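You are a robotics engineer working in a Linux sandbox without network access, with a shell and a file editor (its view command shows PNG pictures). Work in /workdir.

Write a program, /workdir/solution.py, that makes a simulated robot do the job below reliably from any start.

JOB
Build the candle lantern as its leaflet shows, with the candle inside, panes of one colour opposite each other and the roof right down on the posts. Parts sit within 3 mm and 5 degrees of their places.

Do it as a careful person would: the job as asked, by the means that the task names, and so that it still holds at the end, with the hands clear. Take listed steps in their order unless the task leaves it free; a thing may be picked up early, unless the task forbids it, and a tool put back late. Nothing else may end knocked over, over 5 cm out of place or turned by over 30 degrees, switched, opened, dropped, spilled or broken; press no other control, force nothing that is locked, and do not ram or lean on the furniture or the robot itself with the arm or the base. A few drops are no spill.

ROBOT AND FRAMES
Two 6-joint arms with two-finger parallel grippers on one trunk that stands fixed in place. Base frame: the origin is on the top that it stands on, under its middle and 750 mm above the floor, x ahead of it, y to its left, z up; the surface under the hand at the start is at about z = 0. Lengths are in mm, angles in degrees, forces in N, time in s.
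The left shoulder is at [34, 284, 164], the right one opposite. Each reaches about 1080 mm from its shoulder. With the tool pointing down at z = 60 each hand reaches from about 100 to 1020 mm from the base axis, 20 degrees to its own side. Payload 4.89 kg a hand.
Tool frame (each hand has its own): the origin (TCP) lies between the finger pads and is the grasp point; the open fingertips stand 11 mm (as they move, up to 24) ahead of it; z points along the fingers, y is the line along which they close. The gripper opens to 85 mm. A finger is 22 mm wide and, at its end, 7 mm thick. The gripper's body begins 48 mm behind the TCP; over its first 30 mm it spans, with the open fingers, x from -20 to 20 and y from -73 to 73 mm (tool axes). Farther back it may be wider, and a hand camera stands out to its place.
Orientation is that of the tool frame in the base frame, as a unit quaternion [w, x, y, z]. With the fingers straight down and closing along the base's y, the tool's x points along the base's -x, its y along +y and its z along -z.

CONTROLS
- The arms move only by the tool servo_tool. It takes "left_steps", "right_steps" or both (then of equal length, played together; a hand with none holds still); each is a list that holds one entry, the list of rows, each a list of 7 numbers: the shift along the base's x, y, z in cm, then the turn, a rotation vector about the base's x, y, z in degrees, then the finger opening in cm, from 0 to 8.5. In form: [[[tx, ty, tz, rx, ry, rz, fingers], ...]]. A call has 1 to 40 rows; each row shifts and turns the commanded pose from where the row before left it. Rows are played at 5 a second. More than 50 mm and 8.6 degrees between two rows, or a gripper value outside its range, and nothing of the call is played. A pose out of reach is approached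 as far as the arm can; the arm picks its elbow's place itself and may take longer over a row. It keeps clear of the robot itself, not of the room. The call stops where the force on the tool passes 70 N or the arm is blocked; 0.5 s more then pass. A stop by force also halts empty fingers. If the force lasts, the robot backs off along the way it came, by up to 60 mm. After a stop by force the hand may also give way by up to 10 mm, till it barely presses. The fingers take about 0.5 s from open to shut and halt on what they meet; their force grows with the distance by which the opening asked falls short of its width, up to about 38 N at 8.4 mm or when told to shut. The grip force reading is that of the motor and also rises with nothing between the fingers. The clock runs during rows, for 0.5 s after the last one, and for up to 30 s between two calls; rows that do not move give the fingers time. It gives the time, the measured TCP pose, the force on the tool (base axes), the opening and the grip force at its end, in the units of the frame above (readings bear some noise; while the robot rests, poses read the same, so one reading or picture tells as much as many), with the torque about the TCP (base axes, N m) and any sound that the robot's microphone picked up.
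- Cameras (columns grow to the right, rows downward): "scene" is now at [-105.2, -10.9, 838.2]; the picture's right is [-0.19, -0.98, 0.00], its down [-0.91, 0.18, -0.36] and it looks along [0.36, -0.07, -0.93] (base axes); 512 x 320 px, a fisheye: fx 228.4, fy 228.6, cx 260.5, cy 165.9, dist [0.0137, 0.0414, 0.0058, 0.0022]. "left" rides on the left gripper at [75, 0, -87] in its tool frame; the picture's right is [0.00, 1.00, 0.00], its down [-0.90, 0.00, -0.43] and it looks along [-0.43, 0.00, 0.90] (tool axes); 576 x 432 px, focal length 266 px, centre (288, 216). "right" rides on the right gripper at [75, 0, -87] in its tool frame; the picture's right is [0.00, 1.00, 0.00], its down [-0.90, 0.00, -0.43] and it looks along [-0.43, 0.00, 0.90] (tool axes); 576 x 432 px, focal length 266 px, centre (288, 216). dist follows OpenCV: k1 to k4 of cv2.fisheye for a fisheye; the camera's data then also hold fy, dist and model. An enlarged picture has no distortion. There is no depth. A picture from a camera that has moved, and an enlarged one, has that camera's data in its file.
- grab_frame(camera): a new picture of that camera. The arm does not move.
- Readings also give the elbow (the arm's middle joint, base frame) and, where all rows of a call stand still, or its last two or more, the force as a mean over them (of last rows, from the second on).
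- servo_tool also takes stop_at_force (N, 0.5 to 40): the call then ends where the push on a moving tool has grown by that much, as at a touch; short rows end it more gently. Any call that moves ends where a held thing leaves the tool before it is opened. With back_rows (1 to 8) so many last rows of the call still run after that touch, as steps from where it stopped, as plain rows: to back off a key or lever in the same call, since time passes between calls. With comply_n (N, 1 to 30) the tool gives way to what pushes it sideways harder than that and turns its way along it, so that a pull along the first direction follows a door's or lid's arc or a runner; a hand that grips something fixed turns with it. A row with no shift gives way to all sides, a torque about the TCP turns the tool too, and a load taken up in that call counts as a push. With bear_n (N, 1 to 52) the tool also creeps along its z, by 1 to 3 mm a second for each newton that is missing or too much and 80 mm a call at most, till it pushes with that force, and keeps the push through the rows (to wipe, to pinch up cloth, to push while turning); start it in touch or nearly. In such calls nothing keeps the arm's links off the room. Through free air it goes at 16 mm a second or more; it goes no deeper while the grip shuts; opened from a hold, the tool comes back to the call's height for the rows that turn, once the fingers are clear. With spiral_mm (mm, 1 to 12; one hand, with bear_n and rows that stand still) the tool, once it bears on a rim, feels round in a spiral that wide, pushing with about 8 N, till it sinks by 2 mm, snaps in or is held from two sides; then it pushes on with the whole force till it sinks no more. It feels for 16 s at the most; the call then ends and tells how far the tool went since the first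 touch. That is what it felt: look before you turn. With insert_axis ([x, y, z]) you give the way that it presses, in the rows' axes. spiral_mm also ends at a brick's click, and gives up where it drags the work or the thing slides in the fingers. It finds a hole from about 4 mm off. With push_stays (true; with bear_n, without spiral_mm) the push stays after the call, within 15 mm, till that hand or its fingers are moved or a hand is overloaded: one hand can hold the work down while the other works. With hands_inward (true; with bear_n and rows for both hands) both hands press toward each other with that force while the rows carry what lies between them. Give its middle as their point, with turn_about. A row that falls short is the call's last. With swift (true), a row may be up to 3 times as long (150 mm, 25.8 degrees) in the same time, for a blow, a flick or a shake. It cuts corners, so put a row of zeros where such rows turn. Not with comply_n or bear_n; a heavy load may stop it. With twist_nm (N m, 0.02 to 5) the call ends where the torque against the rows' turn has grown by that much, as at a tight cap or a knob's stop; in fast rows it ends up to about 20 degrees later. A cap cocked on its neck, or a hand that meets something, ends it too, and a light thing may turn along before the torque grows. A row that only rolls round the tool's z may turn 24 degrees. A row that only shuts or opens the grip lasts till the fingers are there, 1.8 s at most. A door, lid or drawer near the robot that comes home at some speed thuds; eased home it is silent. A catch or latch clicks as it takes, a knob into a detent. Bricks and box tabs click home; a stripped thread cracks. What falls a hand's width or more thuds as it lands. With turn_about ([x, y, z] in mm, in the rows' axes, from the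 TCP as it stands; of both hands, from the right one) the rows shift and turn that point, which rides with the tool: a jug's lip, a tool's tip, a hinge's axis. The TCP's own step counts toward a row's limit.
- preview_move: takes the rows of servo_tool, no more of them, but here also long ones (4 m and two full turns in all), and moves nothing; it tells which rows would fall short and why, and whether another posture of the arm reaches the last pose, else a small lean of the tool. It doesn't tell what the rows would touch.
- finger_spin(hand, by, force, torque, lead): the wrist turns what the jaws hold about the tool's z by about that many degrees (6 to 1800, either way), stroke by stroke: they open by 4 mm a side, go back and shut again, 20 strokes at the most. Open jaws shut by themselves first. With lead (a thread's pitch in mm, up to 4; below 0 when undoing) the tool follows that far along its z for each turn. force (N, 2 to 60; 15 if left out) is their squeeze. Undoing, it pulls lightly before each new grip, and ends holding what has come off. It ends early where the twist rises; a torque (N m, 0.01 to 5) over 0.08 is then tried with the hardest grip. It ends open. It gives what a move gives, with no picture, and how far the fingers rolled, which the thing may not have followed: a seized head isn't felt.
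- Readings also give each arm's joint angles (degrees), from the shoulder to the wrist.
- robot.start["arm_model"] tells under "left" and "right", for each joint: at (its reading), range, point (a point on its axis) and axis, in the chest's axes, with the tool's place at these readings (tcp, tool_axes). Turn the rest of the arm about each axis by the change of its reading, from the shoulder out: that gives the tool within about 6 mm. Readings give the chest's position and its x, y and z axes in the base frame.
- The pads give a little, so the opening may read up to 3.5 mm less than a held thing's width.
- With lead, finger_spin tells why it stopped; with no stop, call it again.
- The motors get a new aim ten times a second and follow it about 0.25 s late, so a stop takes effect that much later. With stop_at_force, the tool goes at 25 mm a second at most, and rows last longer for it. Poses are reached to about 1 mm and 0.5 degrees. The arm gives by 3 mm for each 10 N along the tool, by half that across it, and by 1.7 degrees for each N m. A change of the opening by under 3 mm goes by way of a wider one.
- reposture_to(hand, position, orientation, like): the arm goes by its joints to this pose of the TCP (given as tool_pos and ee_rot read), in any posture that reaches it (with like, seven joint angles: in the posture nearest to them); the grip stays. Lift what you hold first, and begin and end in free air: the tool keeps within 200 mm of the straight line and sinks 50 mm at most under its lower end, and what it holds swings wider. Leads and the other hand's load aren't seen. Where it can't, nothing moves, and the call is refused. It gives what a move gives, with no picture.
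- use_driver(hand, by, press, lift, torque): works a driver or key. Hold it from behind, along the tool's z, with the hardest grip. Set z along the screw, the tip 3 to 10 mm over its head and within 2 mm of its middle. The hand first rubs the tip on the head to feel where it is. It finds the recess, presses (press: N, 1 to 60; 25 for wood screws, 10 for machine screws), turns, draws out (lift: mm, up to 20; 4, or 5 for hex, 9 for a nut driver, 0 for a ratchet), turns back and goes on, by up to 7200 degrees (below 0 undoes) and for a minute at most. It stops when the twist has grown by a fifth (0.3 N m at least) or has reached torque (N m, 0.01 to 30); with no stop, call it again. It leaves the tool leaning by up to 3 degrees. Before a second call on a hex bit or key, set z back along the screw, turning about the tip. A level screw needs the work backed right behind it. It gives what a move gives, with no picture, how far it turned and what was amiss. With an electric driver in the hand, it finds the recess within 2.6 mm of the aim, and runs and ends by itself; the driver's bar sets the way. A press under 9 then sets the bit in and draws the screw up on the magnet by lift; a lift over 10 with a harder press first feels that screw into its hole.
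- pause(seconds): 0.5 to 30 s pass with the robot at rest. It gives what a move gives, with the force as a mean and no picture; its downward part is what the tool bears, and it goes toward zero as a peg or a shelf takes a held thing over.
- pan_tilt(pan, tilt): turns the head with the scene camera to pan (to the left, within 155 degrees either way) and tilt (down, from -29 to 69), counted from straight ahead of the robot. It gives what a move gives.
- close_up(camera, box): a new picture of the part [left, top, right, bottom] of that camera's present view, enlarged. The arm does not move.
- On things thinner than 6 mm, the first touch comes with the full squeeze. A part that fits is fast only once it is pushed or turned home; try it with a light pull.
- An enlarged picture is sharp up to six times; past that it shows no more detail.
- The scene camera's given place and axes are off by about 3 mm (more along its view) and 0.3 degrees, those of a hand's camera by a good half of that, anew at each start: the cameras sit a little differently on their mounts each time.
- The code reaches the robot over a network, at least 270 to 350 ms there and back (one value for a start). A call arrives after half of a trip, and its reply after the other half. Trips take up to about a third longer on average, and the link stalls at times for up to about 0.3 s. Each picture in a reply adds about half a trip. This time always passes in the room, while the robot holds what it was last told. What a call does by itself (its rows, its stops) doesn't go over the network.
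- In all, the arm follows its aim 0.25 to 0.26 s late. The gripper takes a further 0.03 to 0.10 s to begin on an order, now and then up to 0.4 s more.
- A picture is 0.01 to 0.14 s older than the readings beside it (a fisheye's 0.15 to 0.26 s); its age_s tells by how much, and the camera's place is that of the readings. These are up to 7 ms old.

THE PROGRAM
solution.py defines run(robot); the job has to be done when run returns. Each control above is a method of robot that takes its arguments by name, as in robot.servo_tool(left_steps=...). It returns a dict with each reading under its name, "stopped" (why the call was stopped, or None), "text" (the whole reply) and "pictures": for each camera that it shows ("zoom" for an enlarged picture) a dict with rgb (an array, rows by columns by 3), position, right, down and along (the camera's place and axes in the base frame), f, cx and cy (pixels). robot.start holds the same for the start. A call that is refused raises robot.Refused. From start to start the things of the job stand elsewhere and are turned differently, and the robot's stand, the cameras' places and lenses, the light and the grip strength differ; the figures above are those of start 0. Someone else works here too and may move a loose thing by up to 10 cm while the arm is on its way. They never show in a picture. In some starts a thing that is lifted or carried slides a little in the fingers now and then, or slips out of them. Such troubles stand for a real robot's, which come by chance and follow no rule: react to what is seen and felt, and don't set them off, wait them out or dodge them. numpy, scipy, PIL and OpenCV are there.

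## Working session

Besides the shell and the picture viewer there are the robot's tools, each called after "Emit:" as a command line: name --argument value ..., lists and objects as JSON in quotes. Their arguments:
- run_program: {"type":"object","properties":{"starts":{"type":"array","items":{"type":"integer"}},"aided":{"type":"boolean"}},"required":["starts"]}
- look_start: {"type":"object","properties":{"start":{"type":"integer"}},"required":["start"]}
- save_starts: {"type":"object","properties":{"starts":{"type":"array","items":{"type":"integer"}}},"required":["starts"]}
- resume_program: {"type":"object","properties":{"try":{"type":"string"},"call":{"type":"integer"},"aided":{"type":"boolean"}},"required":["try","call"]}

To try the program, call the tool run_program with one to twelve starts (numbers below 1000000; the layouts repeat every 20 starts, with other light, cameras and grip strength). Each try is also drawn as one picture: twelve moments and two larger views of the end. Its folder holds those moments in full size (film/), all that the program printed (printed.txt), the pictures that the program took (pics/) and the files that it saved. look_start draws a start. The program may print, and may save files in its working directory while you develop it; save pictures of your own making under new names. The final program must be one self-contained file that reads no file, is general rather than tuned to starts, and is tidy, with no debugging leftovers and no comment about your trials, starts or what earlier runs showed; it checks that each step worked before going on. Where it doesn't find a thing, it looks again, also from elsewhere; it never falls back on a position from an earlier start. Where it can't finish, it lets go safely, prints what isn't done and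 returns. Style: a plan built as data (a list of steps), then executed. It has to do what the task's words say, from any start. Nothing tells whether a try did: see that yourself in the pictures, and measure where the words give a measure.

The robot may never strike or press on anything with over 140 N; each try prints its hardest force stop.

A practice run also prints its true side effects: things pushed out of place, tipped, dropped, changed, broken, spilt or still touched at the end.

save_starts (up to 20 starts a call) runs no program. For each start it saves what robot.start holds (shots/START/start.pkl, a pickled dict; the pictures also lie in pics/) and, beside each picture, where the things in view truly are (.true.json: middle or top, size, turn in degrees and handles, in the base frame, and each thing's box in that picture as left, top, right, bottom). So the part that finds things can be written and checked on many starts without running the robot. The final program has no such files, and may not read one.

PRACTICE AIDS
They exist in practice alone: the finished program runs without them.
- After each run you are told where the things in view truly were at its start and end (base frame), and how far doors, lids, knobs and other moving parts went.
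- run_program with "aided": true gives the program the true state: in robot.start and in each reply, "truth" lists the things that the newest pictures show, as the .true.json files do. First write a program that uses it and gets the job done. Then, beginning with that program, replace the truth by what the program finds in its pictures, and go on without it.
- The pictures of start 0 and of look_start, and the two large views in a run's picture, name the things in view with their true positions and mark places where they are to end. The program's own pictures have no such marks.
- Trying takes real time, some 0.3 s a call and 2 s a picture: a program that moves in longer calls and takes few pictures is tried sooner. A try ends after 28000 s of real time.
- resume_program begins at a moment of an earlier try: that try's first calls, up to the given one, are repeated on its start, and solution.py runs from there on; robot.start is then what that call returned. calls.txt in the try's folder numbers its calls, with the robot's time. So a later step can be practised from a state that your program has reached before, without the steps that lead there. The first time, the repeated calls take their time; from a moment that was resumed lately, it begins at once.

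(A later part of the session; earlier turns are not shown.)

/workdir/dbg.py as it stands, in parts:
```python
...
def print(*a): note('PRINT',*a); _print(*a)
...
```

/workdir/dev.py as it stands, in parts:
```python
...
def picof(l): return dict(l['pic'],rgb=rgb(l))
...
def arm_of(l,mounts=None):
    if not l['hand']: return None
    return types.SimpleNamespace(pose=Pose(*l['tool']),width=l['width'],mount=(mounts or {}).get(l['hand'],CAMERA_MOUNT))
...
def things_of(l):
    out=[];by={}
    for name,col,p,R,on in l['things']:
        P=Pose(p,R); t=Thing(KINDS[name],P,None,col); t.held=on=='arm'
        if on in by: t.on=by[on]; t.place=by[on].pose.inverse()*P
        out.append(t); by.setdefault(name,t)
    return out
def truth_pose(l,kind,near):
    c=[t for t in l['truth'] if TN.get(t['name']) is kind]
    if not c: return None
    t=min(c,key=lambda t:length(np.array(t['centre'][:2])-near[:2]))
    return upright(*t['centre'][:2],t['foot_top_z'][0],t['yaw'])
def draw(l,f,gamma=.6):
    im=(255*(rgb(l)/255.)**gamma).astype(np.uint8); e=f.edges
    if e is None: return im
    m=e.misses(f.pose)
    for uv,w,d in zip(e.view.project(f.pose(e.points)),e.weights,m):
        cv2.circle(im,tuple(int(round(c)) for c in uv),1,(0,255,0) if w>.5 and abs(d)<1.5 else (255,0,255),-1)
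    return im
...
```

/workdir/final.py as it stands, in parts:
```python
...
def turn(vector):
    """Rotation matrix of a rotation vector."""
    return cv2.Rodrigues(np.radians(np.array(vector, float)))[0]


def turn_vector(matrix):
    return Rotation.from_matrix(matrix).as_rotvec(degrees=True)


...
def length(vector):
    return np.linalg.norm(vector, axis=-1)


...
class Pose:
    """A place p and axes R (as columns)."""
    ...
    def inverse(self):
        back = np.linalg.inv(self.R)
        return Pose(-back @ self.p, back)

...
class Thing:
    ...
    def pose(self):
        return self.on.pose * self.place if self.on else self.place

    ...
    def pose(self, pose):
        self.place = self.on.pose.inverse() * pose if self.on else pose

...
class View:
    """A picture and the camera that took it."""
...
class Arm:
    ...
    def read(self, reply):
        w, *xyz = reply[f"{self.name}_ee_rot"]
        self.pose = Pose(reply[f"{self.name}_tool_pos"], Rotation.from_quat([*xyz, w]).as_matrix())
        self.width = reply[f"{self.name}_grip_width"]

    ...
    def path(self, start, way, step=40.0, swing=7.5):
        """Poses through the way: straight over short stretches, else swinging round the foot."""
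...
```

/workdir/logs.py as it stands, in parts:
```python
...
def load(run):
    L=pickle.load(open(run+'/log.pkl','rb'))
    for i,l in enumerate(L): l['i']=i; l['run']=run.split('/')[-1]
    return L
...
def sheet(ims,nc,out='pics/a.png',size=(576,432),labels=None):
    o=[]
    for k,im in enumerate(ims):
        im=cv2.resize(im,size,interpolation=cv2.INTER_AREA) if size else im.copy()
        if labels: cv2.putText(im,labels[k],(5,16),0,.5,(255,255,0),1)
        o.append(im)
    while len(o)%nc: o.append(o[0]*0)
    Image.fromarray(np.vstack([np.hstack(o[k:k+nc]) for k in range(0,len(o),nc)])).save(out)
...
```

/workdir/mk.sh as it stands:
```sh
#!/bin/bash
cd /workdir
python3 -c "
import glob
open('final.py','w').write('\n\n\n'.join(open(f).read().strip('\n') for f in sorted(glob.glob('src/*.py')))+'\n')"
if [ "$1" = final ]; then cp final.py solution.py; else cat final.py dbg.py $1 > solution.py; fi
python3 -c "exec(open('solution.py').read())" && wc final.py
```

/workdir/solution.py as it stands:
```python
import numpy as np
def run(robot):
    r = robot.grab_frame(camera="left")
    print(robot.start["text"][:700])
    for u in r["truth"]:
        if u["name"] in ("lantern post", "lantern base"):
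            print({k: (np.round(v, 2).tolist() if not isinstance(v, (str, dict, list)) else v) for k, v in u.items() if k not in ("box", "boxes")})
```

```bash
cd /workdir && ./mk.sh final; for r in $(ls runs | cut -d_ -f1 | sort -u); do n=$(cat runs/${r}_*/notes.txt 2>/dev/null | grep -c ' insert post'); j=$(cat runs/${r}_*/notes.txt 2>/dev/null | grep -c ' JAM post'); p=$(cat runs/${r}_*/notes.txt 2>/dev/null | grep -c ' insert pane'); q=$(cat runs/${r}_*/notes.txt 2>/dev/null | grep -c ' JAM pane'); [ $n -gt 0 ] && echo $r posts $n jams $j panes $p jams $q; done; cat x_all.py; cat logs.py; python3 - <<'E'
import glob,re
# clean runs: count looks that follow a touch (three or more looks between two departures)
for d in sorted(glob.glob('/workdir/runs/*_start10[0-9][0-9]')):
    L=[l.split()[-1] for l in open(d+'/calls.txt')]
    s=''.join({'preview_move':'p','servo_tool':'s','close_up':'C'}.get(x,'o') for x in L)
    m=[len(re.findall('C',x)) for x in re.findall(r'psC(?:s+C)+s{6,}p',s)]
    print(d[-13:],len(L),m)
E
```

```text
 1390  8588 69775 final.py
018 posts 16 jams 1 panes 21 jams 12
019 posts 40 jams 3 panes 37 jams 0
023 posts 48 jams 1 panes 48 jams 0
024 posts 44 jams 0 panes 43 jams 1
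025 posts 48 jams 1 panes 46 jams 46
026 posts 48 jams 1 panes 44 jams 0
029 posts 48 jams 2 panes 48 jams 1
034 posts 4 jams 0 panes 4 jams 0
035 posts 12 jams 0 panes 12 jams 0
036 posts 12 jams 0 panes 12 jams 0
037 posts 24 jams 0 panes 27 jams 41
038 posts 16 jams 0 panes 16 jams 0
039 posts 10 jams 0 panes 8 jams 0
040 posts 20 jams 2 panes 24 jams 0
041 posts 16 jams 0 panes 16 jams 0
043 posts 4 jams 0 panes 0 jams 0
# test: forced jams, failed checks and a lost base for candle, post and pane
SEEN_EV=set()
def once(key):
    if key in SEEN_EV: return False
    SEEN_EV.add(key); return True
_ins=Builder.insert; FORCE=[False]
def ins(arm,part,goal,depth):
    if FORCE[0]:
        arm.move(goal.shifted((depth+4)*Z),step=3,touch=6); return depth
    return _ins(arm,part,goal,depth)
Builder.insert=staticmethod(ins)
_put=Builder.put
def put(s,arm,part,holder,seat):
    global PROBES
    keep=PROBES; step=CTX['step']
    if holder is s.base and step.startswith(('candle','post 2','amber pane 2')) and once('jam'+step): PROBES=PROBES[:1]; FORCE[0]=True
    if holder is s.base and step.startswith(('post 4','blue pane 2')) and once('lost'+step):
        s.base.place=s.base.place.shifted([25,20,0])
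    try: _put(s,arm,part,holder,seat)
    finally: PROBES=keep; FORCE[0]=False
Builder.put=put
_chk=Builder.check
def chk(s,arm,part):
    _chk(s,arm,part); step=CTX['step']
    if step.startswith(('candle','post 3','blue pane 1')) and once('check'+step): raise Trouble('forced check failure')
Builder.check=chk
import pickle,cv2,numpy as np,glob,re
from PIL import Image
def load(run):
    L=pickle.load(open(run+'/log.pkl','rb'))
    for i,l in enumerate(L): l['i']=i; l['run']=run.split('/')[-1]
    return L
def rgb(l): return cv2.imdecode(l['pic']['png'],1)
def sheet(ims,nc,out='pics/a.png',size=(576,432),labels=None):
    o=[]
    for k,im in enumerate(ims):
        im=cv2.resize(im,size,interpolation=cv2.INTER_AREA) if size else im.copy()
        if labels: cv2.putText(im,labels[k],(5,16),0,.5,(255,255,0),1)
        o.append(im)
    while len(o)%nc: o.append(o[0]*0)
    Image.fromarray(np.vstack([np.hstack(o[k:k+nc]) for k in range(0,len(o),nc)])).save(out)
RUNS=sorted(glob.glob('runs/011_*')+glob.glob('runs/014_*'))
SURVEYS=sorted(r for r in glob.glob('runs/015_*')+glob.glob('runs/016_*') if '36' not in r)
030_start1000 443 [2, 2, 2, 2, 2, 2, 2, 2, 2, 2]
030_start1001 550 [2, 2, 2, 2, 2, 2, 2, 2, 2, 2]
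030_start1002 439 [2, 2, 2, 2, 2, 2, 2, 2, 2, 2]
030_start1003 439 [2, 2, 2, 2, 2, 2, 2, 2, 2, 2]
030_start1004 454 [2, 2, 2, 2, 2, 2, 2, 2, 2, 2]
030_start1005 433 [2, 2, 2, 2, 2, 2, 2, 2, 2, 2]
030_start1006 458 [2, 2, 2, 2, 2, 2, 2, 2, 2, 2]
030_start1007 453 [2, 2, 2, 2, 2, 2, 2, 2, 2, 2]
030_start1008 551 [2, 2, 2, 2, 2, 2, 2, 2]
030_start1009 458 [2, 2, 3, 2, 2, 2, 2, 2, 2, 2]
030_start1010 477 [2, 2, 2, 2, 2, 2, 2, 2, 2, 2]
030_start1011 448 [2, 2, 2, 2, 2, 2, 2, 2, 2, 2]
031_start1008 384 [2, 2, 2, 2, 2, 2, 2, 2]
032_start1008 388 [2, 2, 2, 2, 2, 2, 2, 2]
033_start1012 448 [2, 2, 2, 2, 2, 2, 2, 2, 2, 2]
033_start1013 442 [2, 2, 2, 2, 2, 2, 2, 2, 2, 2]
033_start1014 417 [2, 2, 2, 2, 2, 2, 2, 2, 2, 2]
033_start1015 531 [2, 2, 2, 2, 2, 2, 2, 2, 4, 2]
033_start1016 448 [2, 2, 2, 2, 2, 2, 2, 2, 2, 2]
033_start1017 462 [2, 2, 2, 2, 2, 2, 2, 2, 2, 2]
033_start1018 473 [2, 2, 2, 2, 2, 2, 2, 2, 2, 2]
033_start1019 831 [2, 2, 2, 2, 2, 2, 2, 2, 2, 8, 8]
033_start1020 457 [2, 2, 2, 2, 2, 2, 2, 2, 2, 2]
033_start1021 520 [2, 2, 2, 2, 2, 2, 2, 2, 2, 2]
033_start1022 444 [2, 2, 2, 2, 2, 2, 2, 2, 2, 2]
033_start1023 471 [2, 2, 2, 2, 2, 2, 2, 2, 2, 2]
034_start1019 433 [2, 2, 2, 2, 2, 2, 2, 2, 2, 2]
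042_start1024 447 [2, 2, 2, 2, 2, 2, 2, 2, 2, 2]
042_start1025 449 [2, 2, 2, 2, 2, 2, 2, 2, 2, 2]
042_start1026 422 [2, 2, 2, 2, 2, 2, 2, 2, 2, 2]
042_start1027 432 [2, 2, 2, 2, 2, 2, 2, 2, 2, 2]
042_start1028 447 [2, 2, 2, 2, 2, 2, 2, 2, 2, 2]
042_start1029 436 [2, 2, 2, 2, 2, 2, 2, 2, 2, 2]
042_start1030 456 [2, 2, 3, 2, 2, 2, 2, 2, 2, 2]
042_start1031 390 [2, 2, 2, 4]
042_start1032 434 [2, 2, 2, 2, 2, 2, 2, 2, 2, 2]
042_start1033 512 [2, 2, 2, 2, 2, 2, 2, 2, 2, 2]
042_start1034 446 [2, 2, 2, 2, 2, 2, 2, 2, 2, 2]
042_start1035 441 [2, 2, 2, 2, 2, 2, 2, 2, 2, 2]
043_start1031 253 [2, 2, 2, 2, 2]
044_start1031 197 [2, 2, 2]
045_start1031 192 [2, 2, 2]
046_start1031 214 [2, 2, 2]
047_start1031 220 [2, 2, 2]
```

```bash
cd /workdir && for f in $(grep -l ' JAM post' runs/02[3569]_*/notes.txt runs/040_*/notes.txt); do echo $f; grep -B6 -A3 ' JAM post' $f | grep -v 'confirm' | cut -c1-150; done; grep -h -B3 -A3 ' JAM pane' runs/02[49]_*/notes.txt | cut -c1-150
```

```text
runs/023_start115/notes.txt
[28 t=205]  slideL post lean 0 true [ 0.8  0.1 -0.7] tilt 0 fit [0.  0.1] 1.0 used 0.0 w 18.2
[29 t=209]  slide post lean 0 true [ 0.9  0.3 -0.1] tilt 0 fit [-0.   0.6] 0.9 used 0.0 w 18.2
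[29 t=209]  track put base [0.9, 0.9] 88 moved 0.2 err [-0.6 -0.   0. ] yaw -0.1 tilt 0
[30 t=219]  slide post lean 0 true [ 1.  -0.4  0.4] tilt 0 fit [-0.   0.6] 0.8 used 0.0 w 18.2
[30 t=219]  track put base [0.99, 0.99] 122 moved 0.7 err [-1.2  0.2  0. ] yaw -0.0 tilt 0
[30 t=229]  JAM post [ 1.4 -0.6 18.2] [ 0.4  0.1 -0.6]
[31 t=236]  slide post lean 0 true [ 0.4 -0.5 -0.7] tilt 0 fit [ 0.6 -0. ] 0.9 used 0.0 w 18.2
[31 t=236]  track put base [0.97, 0.96] 129 moved 0.1 err [-1.2  0.   0. ] yaw -0.1 tilt 0
[31 t=247]  insert post [ 0.4 -0.3 -0.2] [-1.   0.   0.7]
runs/025_start163/notes.txt
[43 t=348]  slideL post lean 0 true [-0.4 -0.1  0.2] tilt 0 fit [-0.  -1.6] 1.0 used 0.0 w 18.0
[44 t=354]  slide post lean 0 true [ 0.2 -0.2 -0.6] tilt 0 fit [-0.  -1.8] 1.0 used 0.0 w 18.0
[44 t=354]  track put base [0.96, 0.96] 137 moved 0.9 err [ 0.4 -0.5  0. ] yaw -0.0 tilt 0
[45 t=364]  slide post lean 0 true [0.4 0.4 0.6] tilt 0 fit [ 0.  -1.9] 0.9 used 0.0 w 18.0
[45 t=364]  track put base [0.9, 0.9] 207 moved 0.4 err [ 0.5 -0.1  0. ] yaw 0.6 tilt 0
[45 t=375]  JAM post [ 0.9  0.2 16.6] [-1.   1.4  0.9]
[46 t=382]  slide post lean 0 true [-0.1 -0.1  0.1] tilt 1 fit [-1.6 -0. ] 0.9 used 1.6 w 18.0
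[46 t=382]  track put base [0.92, 0.92] 209 moved 0.4 err [0.3 0.3 0. ] yaw 0.4 tilt 0
[46 t=394]  insert post [ 0.8  0.2 -0. ] [ 0.3 -0.4  0.4]
runs/026_start183/notes.txt
[19 t=158]  slideL post lean 0 true [ 0.1 -0.4  0.1] tilt 0 fit [ 0.  -0.4] 1.0 used 0.0 w 18.1
[20 t=164]  slide post lean 0 true [0.1 0.3 0.2] tilt 0 fit [-0.  -0.2] 1.0 used 0.0 w 18.1
[20 t=164]  track put base [1.0, 1.0] 48 moved 0.2 err [-0.8 -0.2  0. ] yaw -0.8 tilt 0
[21 t=173]  slide post lean 0 true [ 0.8 -0.2 -0.4] tilt 0 fit [-0.  -0.2] 1.0 used 0.0 w 18.1
[21 t=173]  track put base [0.98, 0.98] 56 moved 0.6 err [-0.7  0.4  0. ] yaw -0.9 tilt 0
[21 t=183]  JAM post [ 0.5  0.8 18.6] [0.2 0.4 0.8]
[22 t=190]  slide post lean 0 true [ 0.5 -0.4  0.3] tilt 0 fit [-0.3  0. ] 1.0 used 0.0 w 18.1
[22 t=190]  track put base [0.91, 0.93] 54 moved 0.3 err [-0.5  0.6  0. ] yaw -0.9 tilt 0
[22 t=200]  insert post [-0.4 -0.6 -0. ] [-1.3 -0.9  1. ]
runs/029_start202/notes.txt
[26 t=231]  slideL post lean 0 true [-0.5 -0.2  0.3] tilt 0 fit [ 0.  -1.4] 1.0 used 0.0 w 17.7
[27 t=237]  slide post lean 0 true [-0.3  0.8 -0.5] tilt 0 fit [-0.  -1.4] 1.0 used 0.0 w 17.7
[27 t=237]  track put base [0.96, 0.96] 91 moved 0.3 err [ 0.2 -0.4  0. ] yaw 0.0 tilt 0
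[28 t=247]  slide post lean 0 true [-0.3 -0.1  1.2] tilt 0 fit [ 0.  -0.2] 1.0 used 0.0 w 17.7
[28 t=247]  track put base [0.95, 0.95] 167 moved 0.3 err [ 0.5 -0.4  0. ] yaw 0.0 tilt 0
[28 t=258]  JAM post [ 0.2 -0.1 17.7] [0.  0.3 0.1]
[29 t=262]  slide post lean 0 true [-0.1 -0.1  1.2] tilt 1 fit [-0.4 -0. ] 1.0 used 0.0 w 17.7
[29 t=262]  track put base [0.94, 0.93] 168 moved 0.3 err [ 0.2 -0.4  0. ] yaw 0.1 tilt 0
[29 t=275]  insert post [-0.   0.4  1.4] [0.4 0.4 0.8]
runs/029_start206/notes.txt
[26 t=209]  slideL post lean 0 true [-1.1 -0.2  0.6] tilt 0 fit [ 0.  -1.2] 1.0 used 0.0 w 17.8
[27 t=216]  slide post lean 0 true [-0.5 -0.4 -0.3] tilt 0 fit [ 0.  -1.3] 1.0 used 0.0 w 17.8
[27 t=216]  track put base [1.0, 1.0] 48 moved 0.5 err [-0.6  0.   0. ] yaw 0.4 tilt 0
[28 t=227]  slide post lean 0 true [-0.7  0.  -0.5] tilt 0 fit [-0.  -1.6] 1.0 used 0.0 w 17.8
[28 t=227]  track put base [0.93, 0.93] 105 moved 0.7 err [ 0.  -0.1  0. ] yaw 0.5 tilt 0
[28 t=236]  JAM post [ 0.  -0.7 17. ] [-0.7  0.2  1.4]
[29 t=243]  slide post lean 0 true [-0.5 -0.3  0.4] tilt 0 fit [-1.3  0. ] 1.0 used 1.3 w 17.8
[29 t=243]  track put base [0.98, 0.98] 103 moved 0.7 err [-0.1  0.5  0. ] yaw 0.3 tilt 0
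[29 t=256]  insert post [-0.2 -0.3  0.1] [-0.8  0.3 -0.1]
runs/040_start254/notes.txt
[34 t=278]  slideL post lean 0 true [ 1.   0.8 -0. ] tilt 0 fit [-0.  -0.6] 1.0 used 0.0 w 18.2
[35 t=283]  slide post lean 0 true [ 0.4 -0.2  0.1] tilt 0 fit [-0.  -0.4] 1.0 used 0.0 w 18.2
[35 t=283]  track put base [1.0, 1.0] 48 moved 0.4 err [-0.1  0.   0. ] yaw 0.2 tilt 0
[36 t=293]  slide post lean 0 true [ 0.7 -0.1 -0. ] tilt 0 fit [ 0.  -0.4] 0.9 used 0.0 w 18.2
[36 t=293]  track put base [0.89, 0.91] 56 moved 0.3 err [0.1 0.2 0. ] yaw 0.2 tilt 0
[36 t=303]  JAM post [-0.  -0.9 18.8] [ 0.4 -0.3  0.8]
[37 t=310]  slide post lean 0 true [ 0.7 -0.3 -0.3] tilt 1 fit [-1.1  0. ] 0.8 used 1.1 w 18.2
[37 t=310]  track put base [0.78, 0.78] 59 moved 0.2 err [0.3 0.  0. ] yaw 0.1 tilt 0
[37 t=320]  insert post [0.9 0.2 0.1] [0.5 0.4 0.1]
--
[55 t=453]  slideL post lean 0 true [-0.9  0.1 -0.3] tilt 0 fit [ 0.  -1.8] 0.9 used 0.0 w 18.0
[56 t=459]  slide post lean 0 true [-0.4  0.1  0.2] tilt 0 fit [ 0.  -1.8] 1.0 used 0.0 w 18.0
[56 t=459]  track put base [0.9, 0.91] 140 moved 0.8 err [0.6 0.6 0. ] yaw 0.0 tilt 0
[57 t=470]  slide post lean 0 true [-0.5 -0.  -0.2] tilt 0 fit [ 0.  -1.9] 0.8 used 0.0 w 18.0
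[57 t=470]  track put base [0.92, 0.92] 152 moved 1.0 err [0.3 1.5 0. ] yaw -0.3 tilt 0
[57 t=480]  JAM post [ 1.1  0.4 18.8] [0.  0.  0.9]
[58 t=486]  slide post lean 0 true [-1.2 -0.4 -0.5] tilt 0 fit [-2. -0.] 0.8 used 2.0 w 18.0
[58 t=486]  track put base [0.93, 0.93] 152 moved 0.1 err [0.3 1.5 0. ] yaw -0.3 tilt 0
[58 t=497]  insert post [ 0.8 -0.6 -0. ] [-1.5  0.3  0.4]
[50 t=421]  track put base [0.77, 0.77] 201 moved 0.7 err [-0.3 -0.5  0. ] yaw 0.4 tilt 0
[51 t=426]  slide pane lean 0 true [-1.  -0.3 -0.3] tilt 0 fit [-0.  0.] 1.0 used 0.0 w 2.8
[51 t=426]  track put base [0.81, 0.81] 206 moved 0.3 err [-0.6 -0.5  0. ] yaw 0.2 tilt 0
[51 t=436]  JAM pane [-1.5 -0.  99.2] [0.  0.1 0.9]
[52 t=443]  slide pane lean 0 true [ 0.  -0.1 -0.4] tilt 0 fit [ 0. -0.] 1.0 used 0.0 w 2.8
[52 t=443]  track put base [0.79, 0.79] 208 moved 0.3 err [-0.3 -0.5  0. ] yaw 0.3 tilt 0
[52 t=459]  insert pane [-0.  -0.4  0. ] [-1.1  0.3 -0.4]
--
[55 t=499]  track put base [0.88, 0.88] 203 moved 1.1 err [-0.4 -0.2  0. ] yaw -0.5 tilt 0
[56 t=505]  slide pane lean 0 true [ 0.5 -0.2 -0.5] tilt 0 fit [-0.   0.9] 0.8 used 0.0 w 2.7
[56 t=505]  track put base [0.9, 0.9] 204 moved 0.3 err [-0.5  0.1  0. ] yaw -0.5 tilt 0
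[56 t=515]  JAM pane [-0.3 -0.6 99. ] [-0.5  0.8  0. ]
[57 t=522]  slide pane lean 0 true [ 0.6  0.1 -0.2] tilt 0 fit [1.3 0. ] 1.0 used 1.3 w 2.7
[57 t=522]  track put base [0.89, 0.89] 208 moved 0.4 err [-0.8  0.3  0. ] yaw -0.6 tilt 0
[57 t=538]  insert pane [ 0.  -1.7  0.2] [-2.8 -1.2  0.5]
```

```bash
cd /workdir && cat t47.py; echo ------; cat t45.py | head -50; cat ed.py
```

```text
from dev import *
L=load('runs/040_start254')
for i in (153,157,161,165):
    l=L[i]; T=things_of(l); roof=[t for t in T if t.kind is ROOF][0]; v=View(picof(l),arm_of(l,{l['hand']:Pose(*l['mount'])}))
    u=[t for t in l['truth'] if t['name']=='lantern roof'][0]
    for sp in ([2,2,8,0,0,0],[11,11,0,0,0,11],[11,11,4,0,0,11],[11,11,4,4,4,11]):
        t0=time.time(); f=fit(v,T,roof,sp); print(i,l['tag'],sp,round(f.support,2),np.round(f.pose(32*Z)-u['centre'],1),np.round(f.pose.p[2]-120,1),np.round(turn_vector(f.pose.R@roof.pose.R.T),1),round(time.time()-t0,1))
------
import pickle,sys,numpy as np
R=pickle.load(open(f'/tmp/slide_{sys.argv[1]}.pkl','rb'))
for run,i,s,row in R:
    if s!=7: continue
    F=row[False]; f=max(F,key=lambda o:o[2])
    if f[1]<=.45 or abs(f[0])>2.5: print(run,i,' '.join(f"({a:.1f} {b:.2f} {c:.2f})" for a,b,c in F[:4]))
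def sub(f,a,b,n=1):
    s=open(f).read(); assert a in s,(f,a); open(f,'w').write(s.replace(a,b,n))
```

```bash
cd /workdir && cat dev.py; sed -n 1,40p t44.py
```

```text
import glob,time
for f in sorted(glob.glob('src/[a-i]_*.py')): exec(open(f).read())
from logs import *
KINDS={k.name:k for k in (BASE,BLOCK,RACK,CANDLE,POST,PANE,ROOF)}
TN={'lantern base':BASE,'post block':BLOCK,'pane block':RACK,'lantern candle':CANDLE,'lantern roof':ROOF,'lantern post':POST,'lantern pane':PANE}
def picof(l): return dict(l['pic'],rgb=rgb(l))
import types
def arm_of(l,mounts=None):
    if not l['hand']: return None
    return types.SimpleNamespace(pose=Pose(*l['tool']),width=l['width'],mount=(mounts or {}).get(l['hand'],CAMERA_MOUNT))
def view_of(l,mounts=None): return View(picof(l),arm_of(l,mounts))
def things_of(l):
    out=[];by={}
    for name,col,p,R,on in l['things']:
        P=Pose(p,R); t=Thing(KINDS[name],P,None,col); t.held=on=='arm'
        if on in by: t.on=by[on]; t.place=by[on].pose.inverse()*P
        out.append(t); by.setdefault(name,t)
    return out
def truth_pose(l,kind,near):
    c=[t for t in l['truth'] if TN.get(t['name']) is kind]
    if not c: return None
    t=min(c,key=lambda t:length(np.array(t['centre'][:2])-near[:2]))
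    return upright(*t['centre'][:2],t['foot_top_z'][0],t['yaw'])
def draw(l,f,gamma=.6):
    im=(255*(rgb(l)/255.)**gamma).astype(np.uint8); e=f.edges
    if e is None: return im
    m=e.misses(f.pose)
    for uv,w,d in zip(e.view.project(f.pose(e.points)),e.weights,m):
        cv2.circle(im,tuple(int(round(c)) for c in uv),1,(0,255,0) if w>.5 and abs(d)<1.5 else (255,0,255),-1)
    return im
def mounts_of(L,verbose=False):
    M={}
    for h in('left','right'):
        C=[l for l in L if l['tag']=='cal' and l['hand']==h]
        if not C: continue
        M[h]=CAMERA_MOUNT; T=things_of(C[0]); p0=T[0].pose
        for span in (8,2):
            F=[fit(view_of(l,M),T,T[0],[span,span,0,0,0,span*.6]) for l in C]
            M[h],T[0].place=adjust_mount(CAMERA_MOUNT,F); d=CAMERA_MOUNT.inverse()*M[h]; p=T[0].place
        if verbose:
            print(L[0]['run'],h,np.round([f.support for f in F],2),np.round(d.p,1),np.round(turn_vector(d.R),2),'base',np.round(p.p-p0.p,2)[:2],round(p.yaw-p0.yaw,2),
                 [round(float(np.median(abs(f.edges.misses(p,f.edges.view.tool*M[h])))),2) for f in F])
    return M
import os
def all_mounts(redo=False):
    if redo or not os.path.exists('mounts.pkl'):
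        pickle.dump({r:{h:(m.p,m.R) for h,m in mounts_of(load(r),True).items()} for r in RUNS},open('mounts.pkl','wb'))
    return {r:{h:Pose(*m) for h,m in M.items()} for r,M in pickle.load(open('mounts.pkl','rb')).items()}
def truth_things(L):
    d={}
    for l in L:
        for t in l['truth']: d.setdefault(t['name'],{})[tuple(t['centre'])]=t
    T={k:list(v.values()) for k,v in d.items()}; tp=lambda t: upright(*t['centre'][:2],0,t['yaw'])
    mean=lambda n: upright(*np.mean([t['centre'][:2] for t in T[n]],0),0,T[n][0]['yaw'])
    base=Thing(BASE,tp(T['lantern base'][0])); block=Thing(BLOCK,mean('lantern post'))
    rack=Thing(RACK,tp(T['pane block'][0]) if 'pane block' in T else mean('lantern pane'))
    return [base,block,rack,Thing(CANDLE,tp(T['lantern candle'][0])),Thing(ROOF,tp(T['lantern roof'][0]))]+[Thing(POST,s,block) for s in BLOCK_SOCKETS]+[Thing(PANE,s,rack,c) for s,c in zip(RACK_SLOTS,('amber','blue','blue','amber'))]
ST=pickle.load(open('shots/0/start.pkl','rb'))
def arms_of(l):
    A=[Arm(types.SimpleNamespace(start=ST),n) for n in('left','right')]
    for a,p in zip(A,l['arms']): a.pose=Pose(*p); a.width=85
    return A
def chart_of(L,idx=(0,1,2)):
    c=Chart()
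    for i in idx: c.add(view_of(L[i]),arms_of(L[i]))
    return c

def view2(l):
    a=l['hand'] and types.SimpleNamespace(pose=Pose(*l['tool']),width=l['width'],mount=Pose(*l['mount']))
    return View(picof(l),a)
import pickle,sys,numpy as np
R=pickle.load(open(f'/tmp/slide_{sys.argv[1]}.pkl','rb')); SS=sorted({r[2] for r in R}); print(len(R)//len(SS))
for key in R[0][3]:
    print(key,'cpu',round(np.mean([r[3][key][0][3] for r in R]),2))
    for share in (.65,.8,.9,1):
        out=[]
        for s in SS:
            E=[]
            for run,i,s0,row in R:
                if s0!=s: continue
                F=row[key]; f=next(o for o in F if o[2]>=share*max(q[2] for q in F))
                E.append(f[0] if f[1]>.45 else -s)
            E=np.array(E); out.append(f"s{s}: med {np.median(E):+.1f} >2.5:{(abs(E)>2.5).sum():3d} >5:{(abs(E)>5).sum():3d}")
        print('  ',share,' | '.join(out))
```

```bash
cd /workdir && cat > t48.py <<'E'
from dev import *
import sys
def cases(pats,kind=POST):
    for run in sorted(sum((glob.glob(f'runs/{p}_*') for p in pats),[])):
        if not os.path.exists(run+'/log.pkl'): continue
        L=load(run)
        for l in L:
            if l['tag'] in('put','lift') and 'mount' in l and any(n==kind.name and on=='arm' for n,_,_,_,on in l['things']):
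                T=things_of(l); part=[t for t in T if t.held][0]; arm=arm_of(l,{l['hand']:Pose(*l['mount'])})
                part.on,part.place=arm,arm.pose.inverse()*part.place
                yield l,T,part,arm
if __name__=='__main__':
    ims=[];lab=[]
    for k,(l,T,part,arm) in enumerate(cases(['029'])):
        if k%16: continue
        v=View(picof(l),arm); f=fit(v,T,part,[0,0,3,0,4,0],arm.pose,ends=True)
        d=arm.pose.inverse()*f.pose*part.pose.inverse()*arm.pose
        ims.append(draw(l,f)); lab.append(f"{l['run'][-8:]} {l['i']} {l['tag']} z{d.p[2]:.1f} t{turn_vector(d.R)[1]:.1f} s{f.support:.2f}")
    sheet(ims[:9],3,'/tmp/sheet.png',labels=lab)
E
python3 t48.py
```

```text
(no output)
```

View /tmp/sheet.png

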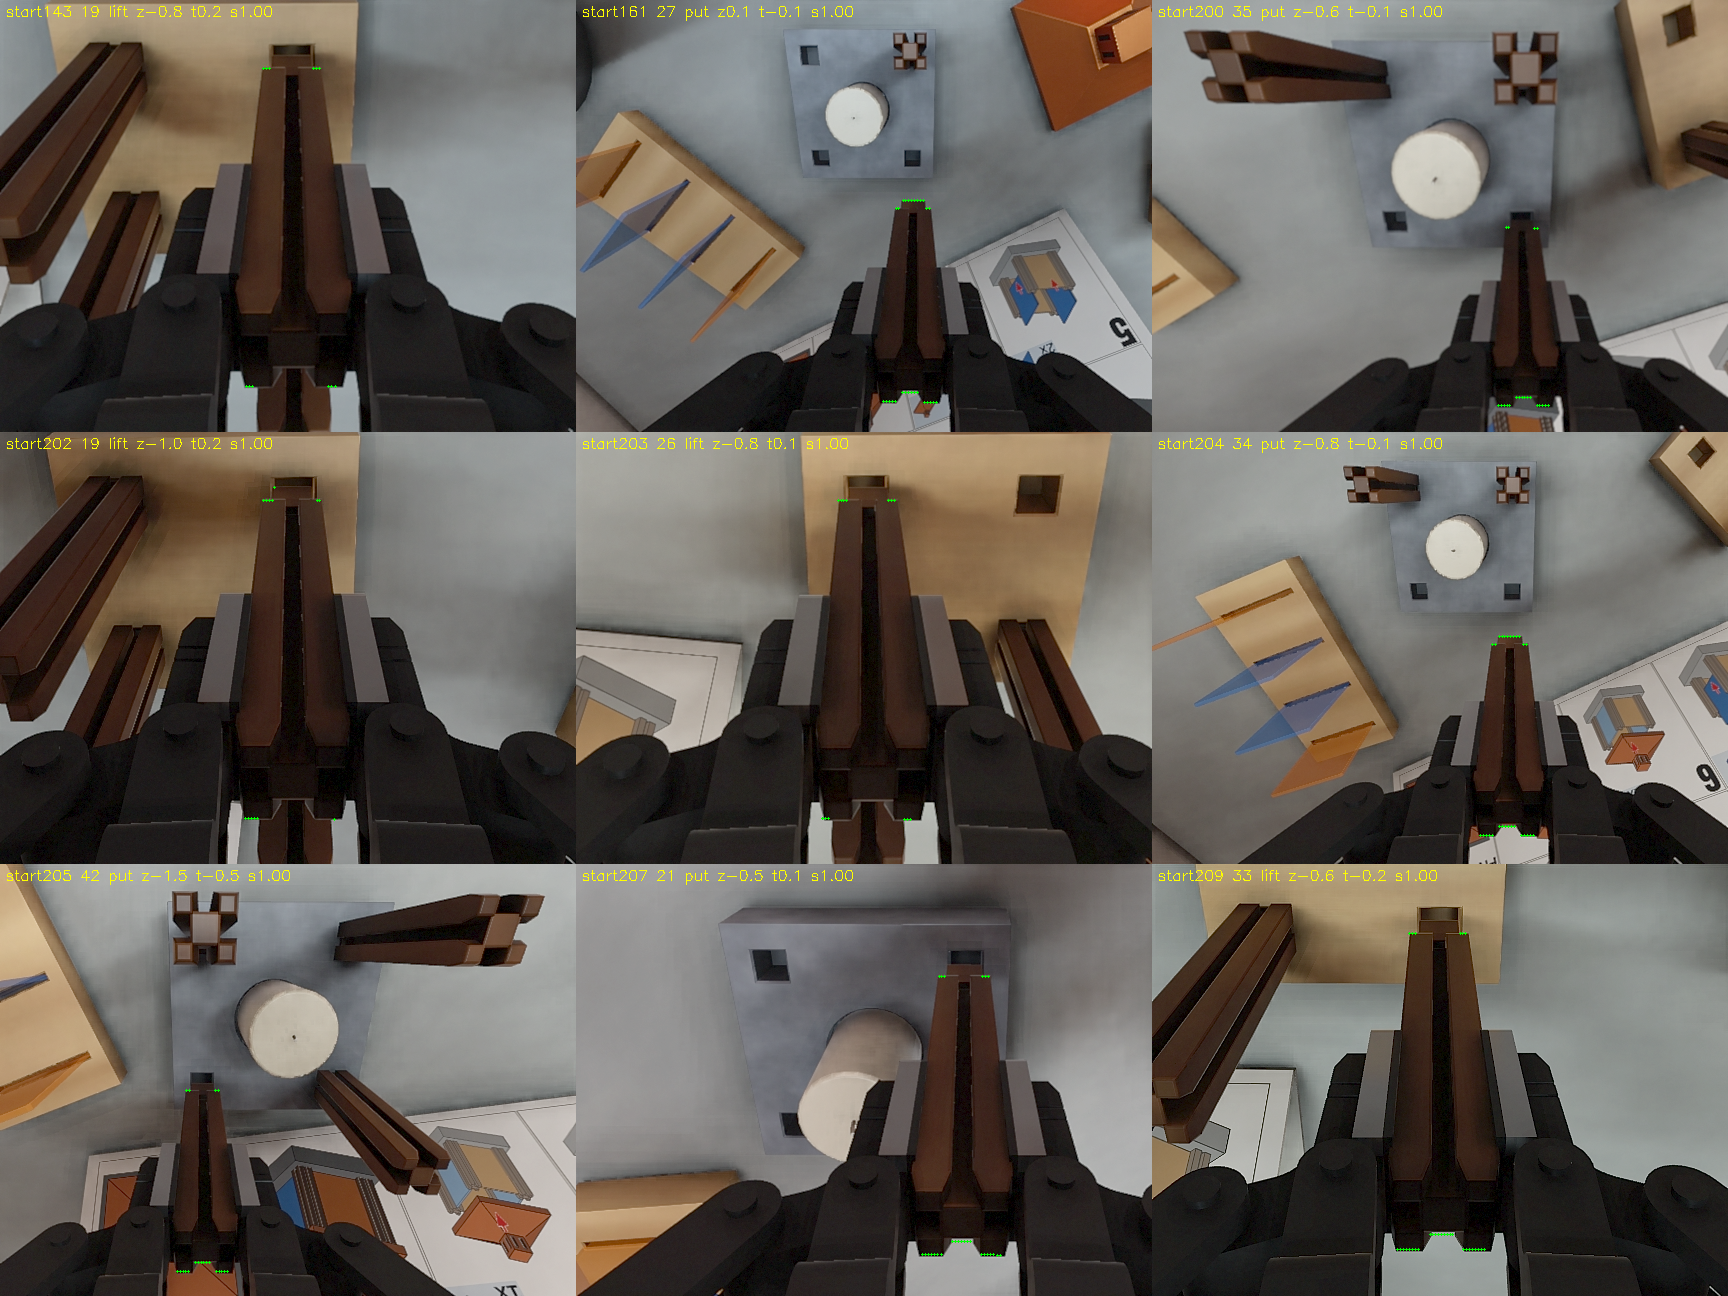

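```bash
cd /workdir && cat > t49.py <<'E'
from t48 import *
R=[]
for l,T,part,arm in cases(['023','025','026','029','037','040','041']):
    if l['tag']!='put': continue
    v=View(picof(l),arm); kept=part.place; row=[]
    for tilt in (0,-4,-2,2,4):
        part.place=Pose(R=turn(Y*tilt))*kept
        f=fit(v,T,part,[0,0,2,0,5,0],arm.pose,ends=True)
        q=arm.pose.inverse()*f.pose
        row.append([(q.p-kept.p)[0],(q.p-kept.p)[2],f.support,f.contrast])
    part.place=kept
    R.append((l['run'],l['i'],part.pose.p[2],np.array(row)))
pickle.dump(R,open('/tmp/tilt.pkl','wb'))
E
time python3 t49.py; cat > t50.py <<'E'
import pickle,numpy as np
R=pickle.load(open('/tmp/tilt.pkl','rb'))
for name,sel in (('high',lambda z:z>100),('low',lambda z:z<100)):
    A=np.array([r[3] for r in R if sel(r[2])]); print(name,len(A))
    for k,t in enumerate((0,-4,-2,2,4)):
        x=A[:,k,0]; ok=A[:,k,2]>.7
        print(' ',t,'x med %.2f sd %.2f'%(np.median(x),1.48*np.median(abs(x-np.median(x)))),'z med %.2f'%np.median(A[:,k,1]),'|x|>1.5:',(abs(x)>1.5).sum(),'of them supported',((abs(x)>1.5)&ok).sum(),'unsupported',(~ok).sum())
E
python3 t50.py
```

```text
high 260
  0 x med -0.26 sd 0.42 z med -0.65 |x|>1.5: 1 of them supported 0 unsupported 1
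  -4 x med -0.31 sd 0.43 z med -0.64 |x|>1.5: 1 of them supported 0 unsupported 1
  -2 x med -0.29 sd 0.42 z med -0.64 |x|>1.5: 1 of them supported 0 unsupported 1
  2 x med -0.22 sd 0.42 z med -0.66 |x|>1.5: 1 of them supported 0 unsupported 1
  4 x med -0.23 sd 0.43 z med -0.66 |x|>1.5: 1 of them supported 0 unsupported 1
low 263
  0 x med -0.27 sd 0.42 z med -0.62 |x|>1.5: 5 of them supported 4 unsupported 1
  -4 x med -0.34 sd 0.44 z med -0.62 |x|>1.5: 5 of them supported 2 unsupported 3
  -2 x med -0.32 sd 0.44 z med -0.62 |x|>1.5: 4 of them supported 2 unsupported 2
  2 x med -0.19 sd 0.47 z med -0.63 |x|>1.5: 18 of them supported 16 unsupported 2
  4 x med 5.89 sd 0.57 z med -0.32 |x|>1.5: 263 of them supported 263 unsupported 0
real	3m12.834s
user	3m3.363s
sys	0m2.569s
```

```bash
cd /workdir && cat > t51.py <<'E'
from t48 import *
R={(r[0],r[1]):r for r in pickle.load(open('/tmp/tilt.pkl','rb'))}
rows=[]
for run in sorted({k[0] for k in R}):
    L=load('runs/'+run); notes=open(f'runs/{run}/notes.txt').read().split('\n')
    for l in L:
        k=(run,l['i']); k0=(run,l['i']-1)
        if k in R and k0 in R and R[k][2]<100 and R[k0][2]>100:
            T=things_of(l); part=[t for t in T if t.held][0]; tool=Pose(*l['tool']); base=T[0]
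            if length((part.pose.p-base.pose.p)[:2])>70: continue
            tp=truth_pose(l,POST,part.pose.p); tb=truth_pose(l,BASE,base.pose.p)
            ins=[n for n in notes if n.startswith(f"[{l['i']} ") and ('insert' in n or 'JAM' in n)]
            tr=[n for n in notes if n.startswith(f"[{l['i']} ") and 'track put' in n]
            if not ins or tp is None or tb is None or not tr: continue
            v=np.array(re.search(r'post \[([^\]]*)\]',ins[0]).group(1).split(),float)
            e=np.array(re.search(r'err \[([^\]]*)\]',tr[0]).group(1).split(),float)
            # all along tool x (towards the camera)
            true=((tp.p-part.middle)@tool.R)[0]; berr=-e[0]
            rows.append((R[k0][3][0,0],R[k][3][0,0],true,berr,-v[0],'JAM' in ins[0],R[k0][3][0,1]))
A=np.array(rows,float); A=A[(abs(A[:,:2])<2.5).all(1)]; print(len(A)); np.set_printoptions(precision=2,suppress=True)
need=A[:,2]+A[:,3]
B=np.c_[A[:,:5],need,A[:,6]]
print('high low true baseerr insertres need z'); print(B.mean(0),B.std(0)); print(np.corrcoef(B.T)); print(np.c_[B,A[:,5]][A[:,5]>0])
E
python3 t51.py
```

```text
244
high low true baseerr insertres need z
[-0.3  -0.36  0.06  0.1  -0.26  0.15 -0.64] [0.4  0.43 0.66 0.47 0.46 0.77 0.69]
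[[ 1.    0.88  0.63  0.08 -0.27  0.59  0.45]
 [ 0.88  1.    0.59  0.07 -0.24  0.54  0.42]
 [ 0.63  0.59  1.   -0.1  -0.23  0.79  0.43]
 [ 0.08  0.07 -0.1   1.   -0.17  0.52  0.15]
 [-0.27 -0.24 -0.23 -0.17  1.   -0.3  -0.3 ]
 [ 0.59  0.54  0.79  0.52 -0.3   1.    0.45]
 [ 0.45  0.42  0.43  0.15 -0.3   0.45  1.  ]]
[[ 0.26  0.53  0.96  1.2  -1.4   2.16  0.58  1.  ]
 [-0.53 -0.79 -0.06 -0.5  -0.9  -0.56 -1.53  1.  ]
 [ 0.17 -0.05  1.17  0.7  -0.5   1.87 -0.24  1.  ]
 [-0.92 -0.63 -0.45 -0.5  -0.2  -0.95 -1.17  1.  ]
 [-0.78 -0.75 -0.44 -0.   -0.   -0.44 -1.05  1.  ]
 [ 0.3   0.15  1.06 -0.1   0.    0.96 -0.44  1.  ]
 [-0.72 -0.71 -0.8  -0.3  -1.1  -1.1  -1.64  1.  ]]
```

```bash
cd /workdir && for f in $(grep -l ' JAM pane' runs/018_*/notes.txt runs/025_*/notes.txt runs/037_*/notes.txt); do echo $f; grep -A1 ' JAM pane' $f | grep -v '^--' | cut -c1-125 | head -16; done
```

```text
runs/018_start100/notes.txt
[80 t=690]  JAM pane [-0.6 -0.6 97.9] [ 0.2 -0.2  1.8]
[81 t=695]  slide pane lean 0 true [ 2.  -0.2 -1.5] tilt 0 fit -0.0 0.5 used 0.0 w 2.6
runs/018_start103/notes.txt
[80 t=686]  JAM pane [ -0.5  -0.  103. ] [ 0.1  0.5 -0.5]
[81 t=692]  slide pane lean 0 true [-5.7  0.4  4.6] tilt 3 fit 0.5 0.5 used 0.0 w 2.9
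[81 t=697]  JAM pane [1.000e-01 1.000e-01 1.028e+02] [0.1 0.8 0.2]
[82 t=704]  slide pane lean 0 true [-5.5 -0.6  5.4] tilt 3 fit -0.2 0.5 used 0.0 w 2.9
[82 t=711]  JAM pane [ -1.3   0.6 102.3] [-0.5 -0.1  0. ]
[83 t=718]  slide pane lean 0 true [-5.4 -0.1  4.7] tilt 3 fit 0.7 0.5 used 0.0 w 2.9
[83 t=726]  JAM pane [ -1.2  -0.2 102.3] [ 0.1 -0.9 -0.4]
[84 t=733]  slide pane lean 0 true [-5.3 -0.3  5.1] tilt 3 fit 0.6 0.5 used 0.0 w 2.9
[84 t=742]  JAM pane [ -1.1  -0.  102.4] [-0.6 -0.1  1.5]
[85 t=749]  slide pane lean 0 true [-5.2 -0.4  4.8] tilt 3 fit 0.5 0.4 used 0.0 w 2.9
[85 t=757]  JAM pane [  0.3   0.5 103. ] [ 0.6 -0.7  0.4]
[86 t=764]  slide pane lean 0 true [-5.9  0.1  5.3] tilt 4 fit 0.8 0.5 used 0.0 w 2.9
[86 t=773]  JAM pane [ -0.3  -0.3 102.5] [ 0.9 -1.2  0.8]
[87 t=776]  slide pane lean 0 true [-6.   0.1  4.4] tilt 3 fit 0.9 0.5 used 0.0 w 2.9
[96 t=860]  JAM pane [ -0.4  -0.8 103.9] [-0.2  0.5 -0.2]
[97 t=867]  slide pane lean 0 true [-6.2  0.5  4.8] tilt 2 fit 0.2 0.5 used 0.0 w 2.9
runs/025_start156/notes.txt
[57 t=711]  JAM pane [-0.9  0.4 97.7] [-0.7  1.3  0.5]
[58 t=718]  slide pane lean 0 true [ 2.2  0.1 -1.8] tilt 0 fit [ 0.4 -0. ] 1.0 used 0.0 w 3.1
runs/025_start176/notes.txt
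[56 t=647]  JAM pane [ 0.9 -0.3 99.6] [ 0.4 -0.4  0.7]
[57 t=651]  slide pane lean 0 true [ 1.7 -0.6 -0.3] tilt 0 fit [-3.3  0. ] 0.5 used 3.3 w 2.8
[57 t=660]  JAM pane [ 0.1  0.8 98.8] [-1.1  0.2  0.5]
[58 t=667]  slide pane lean -1 true [ 4.7 -0.1  0.1] tilt 0 fit [ 0. -0.] 0.3 used 0.0 w 2.8
[58 t=677]  JAM pane [ 0.5  0.3 98.8] [-0.1  0.2  0.5]
[59 t=682]  slide pane lean 0 true [ 5.7  0.2 -0. ] tilt 0 fit [-0.8  0. ] 0.3 used 0.0 w 2.8
[59 t=692]  JAM pane [-0.5 -1.4 98.8] [ 0.2 -0.5  0.3]
[60 t=699]  slide pane lean 0 true [ 5.2 -0.3 -0. ] tilt 0 fit [-0.9  0. ] 0.3 used 0.0 w 2.8
[60 t=706]  JAM pane [ 0.7 -0.5 99.2] [0.5 0.5 0.5]
[61 t=712]  slide pane lean 0 true [ 4.5 -0.3 -0.8] tilt 1 fit [-1.2  0. ] 0.3 used 0.0 w 2.8
[61 t=721]  JAM pane [ 0.4 -0.3 99.1] [0.1 0.3 1. ]
[62 t=728]  slide pane lean 0 true [ 5.6  0.2 -0.8] tilt 1 fit [-1.  0.] 0.5 used 0.0 w 2.8
[62 t=738]  JAM pane [-0.7 -0.6 99.4] [ 0.1 -0.1 -0.9]
[63 t=745]  slide pane lean 0 true [ 5.3 -0.2 -0.2] tilt 1 fit [0.  5.3] 0.3 used 0.0 w 2.8
[64 t=766]  JAM pane [ 0.5  1.5 17.7] [ 0.6 -0.6 -1.7]
[65 t=770]  slide pane lean 0 true [ 5.1 -0.4 -0.7] tilt 1 fit [ 5.4 -0. ] 0.5 used 5.4 w 2.8
runs/037_start241/notes.txt
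[116 t=1044]  JAM pane [-0.2  0.  15.9] [-0.3  0.4 -0.8]
[117 t=1051]  slide pane lean 0 true [-0.9 -0.7  0.1] tilt 0 fit [-1.3  0. ] 1.0 used 1.3 w 3.0
[117 t=1061]  JAM pane [-0.9  0.5 17.9] [-0.5 -0.5  1.2]
[118 t=1064]  slide pane lean 0 true [ 0.5 -0.5 -0.1] tilt 0 fit [ 0.2 -0. ] 1.0 used 0.0 w 3.0
[130 t=1173]  JAM pane [-1.1 -0.8 97.3] [0.3 0.3 0. ]
[131 t=1179]  slide pane lean 0 true [ 1.3 -0.2 -1.9] tilt 0 fit [ 0.4 -0. ] 1.0 used 0.0 w 3.1
[159 t=1411]  JAM pane [ 0.2  0.5 96.1] [-0.9  0.6  1.2]
[160 t=1415]  slide pane lean 0 true [ 0.4  0.5 -0.3] tilt 0 fit [ 2.1 -0. ] 0.5 used 2.1 w 2.5
[160 t=1425]  JAM pane [-0.6 -2.2 99.9] [-0.3 -0.2  0.2]
[161 t=1430]  slide pane lean 0 true [-1.3  0.3  0.3] tilt 0 fit [-0.1  0. ] 0.5 used 0.0 w 2.5
[161 t=1439]  JAM pane [ 0.5 -0.5 96. ] [0.2 0.4 0.4]
[162 t=1444]  slide pane lean 0 true [-1.   0.1  0.4] tilt 0 fit [-0.1  0. ] 0.5 used 0.0 w 2.5
[162 t=1453]  JAM pane [ 1.  -0.6 96.2] [ 0.9 -1.3  0.7]
[163 t=1457]  slide pane lean 0 true [-1.2  0.2  0.6] tilt 0 fit [-0.1  0. ] 0.5 used 0.0 w 2.5
[163 t=1464]  JAM pane [ 0.2 -1.7 99.9] [-0.3 -0.3  0.1]
[164 t=1469]  slide pane lean -1 true [-1.9  0.3  0.3] tilt 0 fit [-0.1  0. ] 0.5 used 0.0 w 2.5
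```

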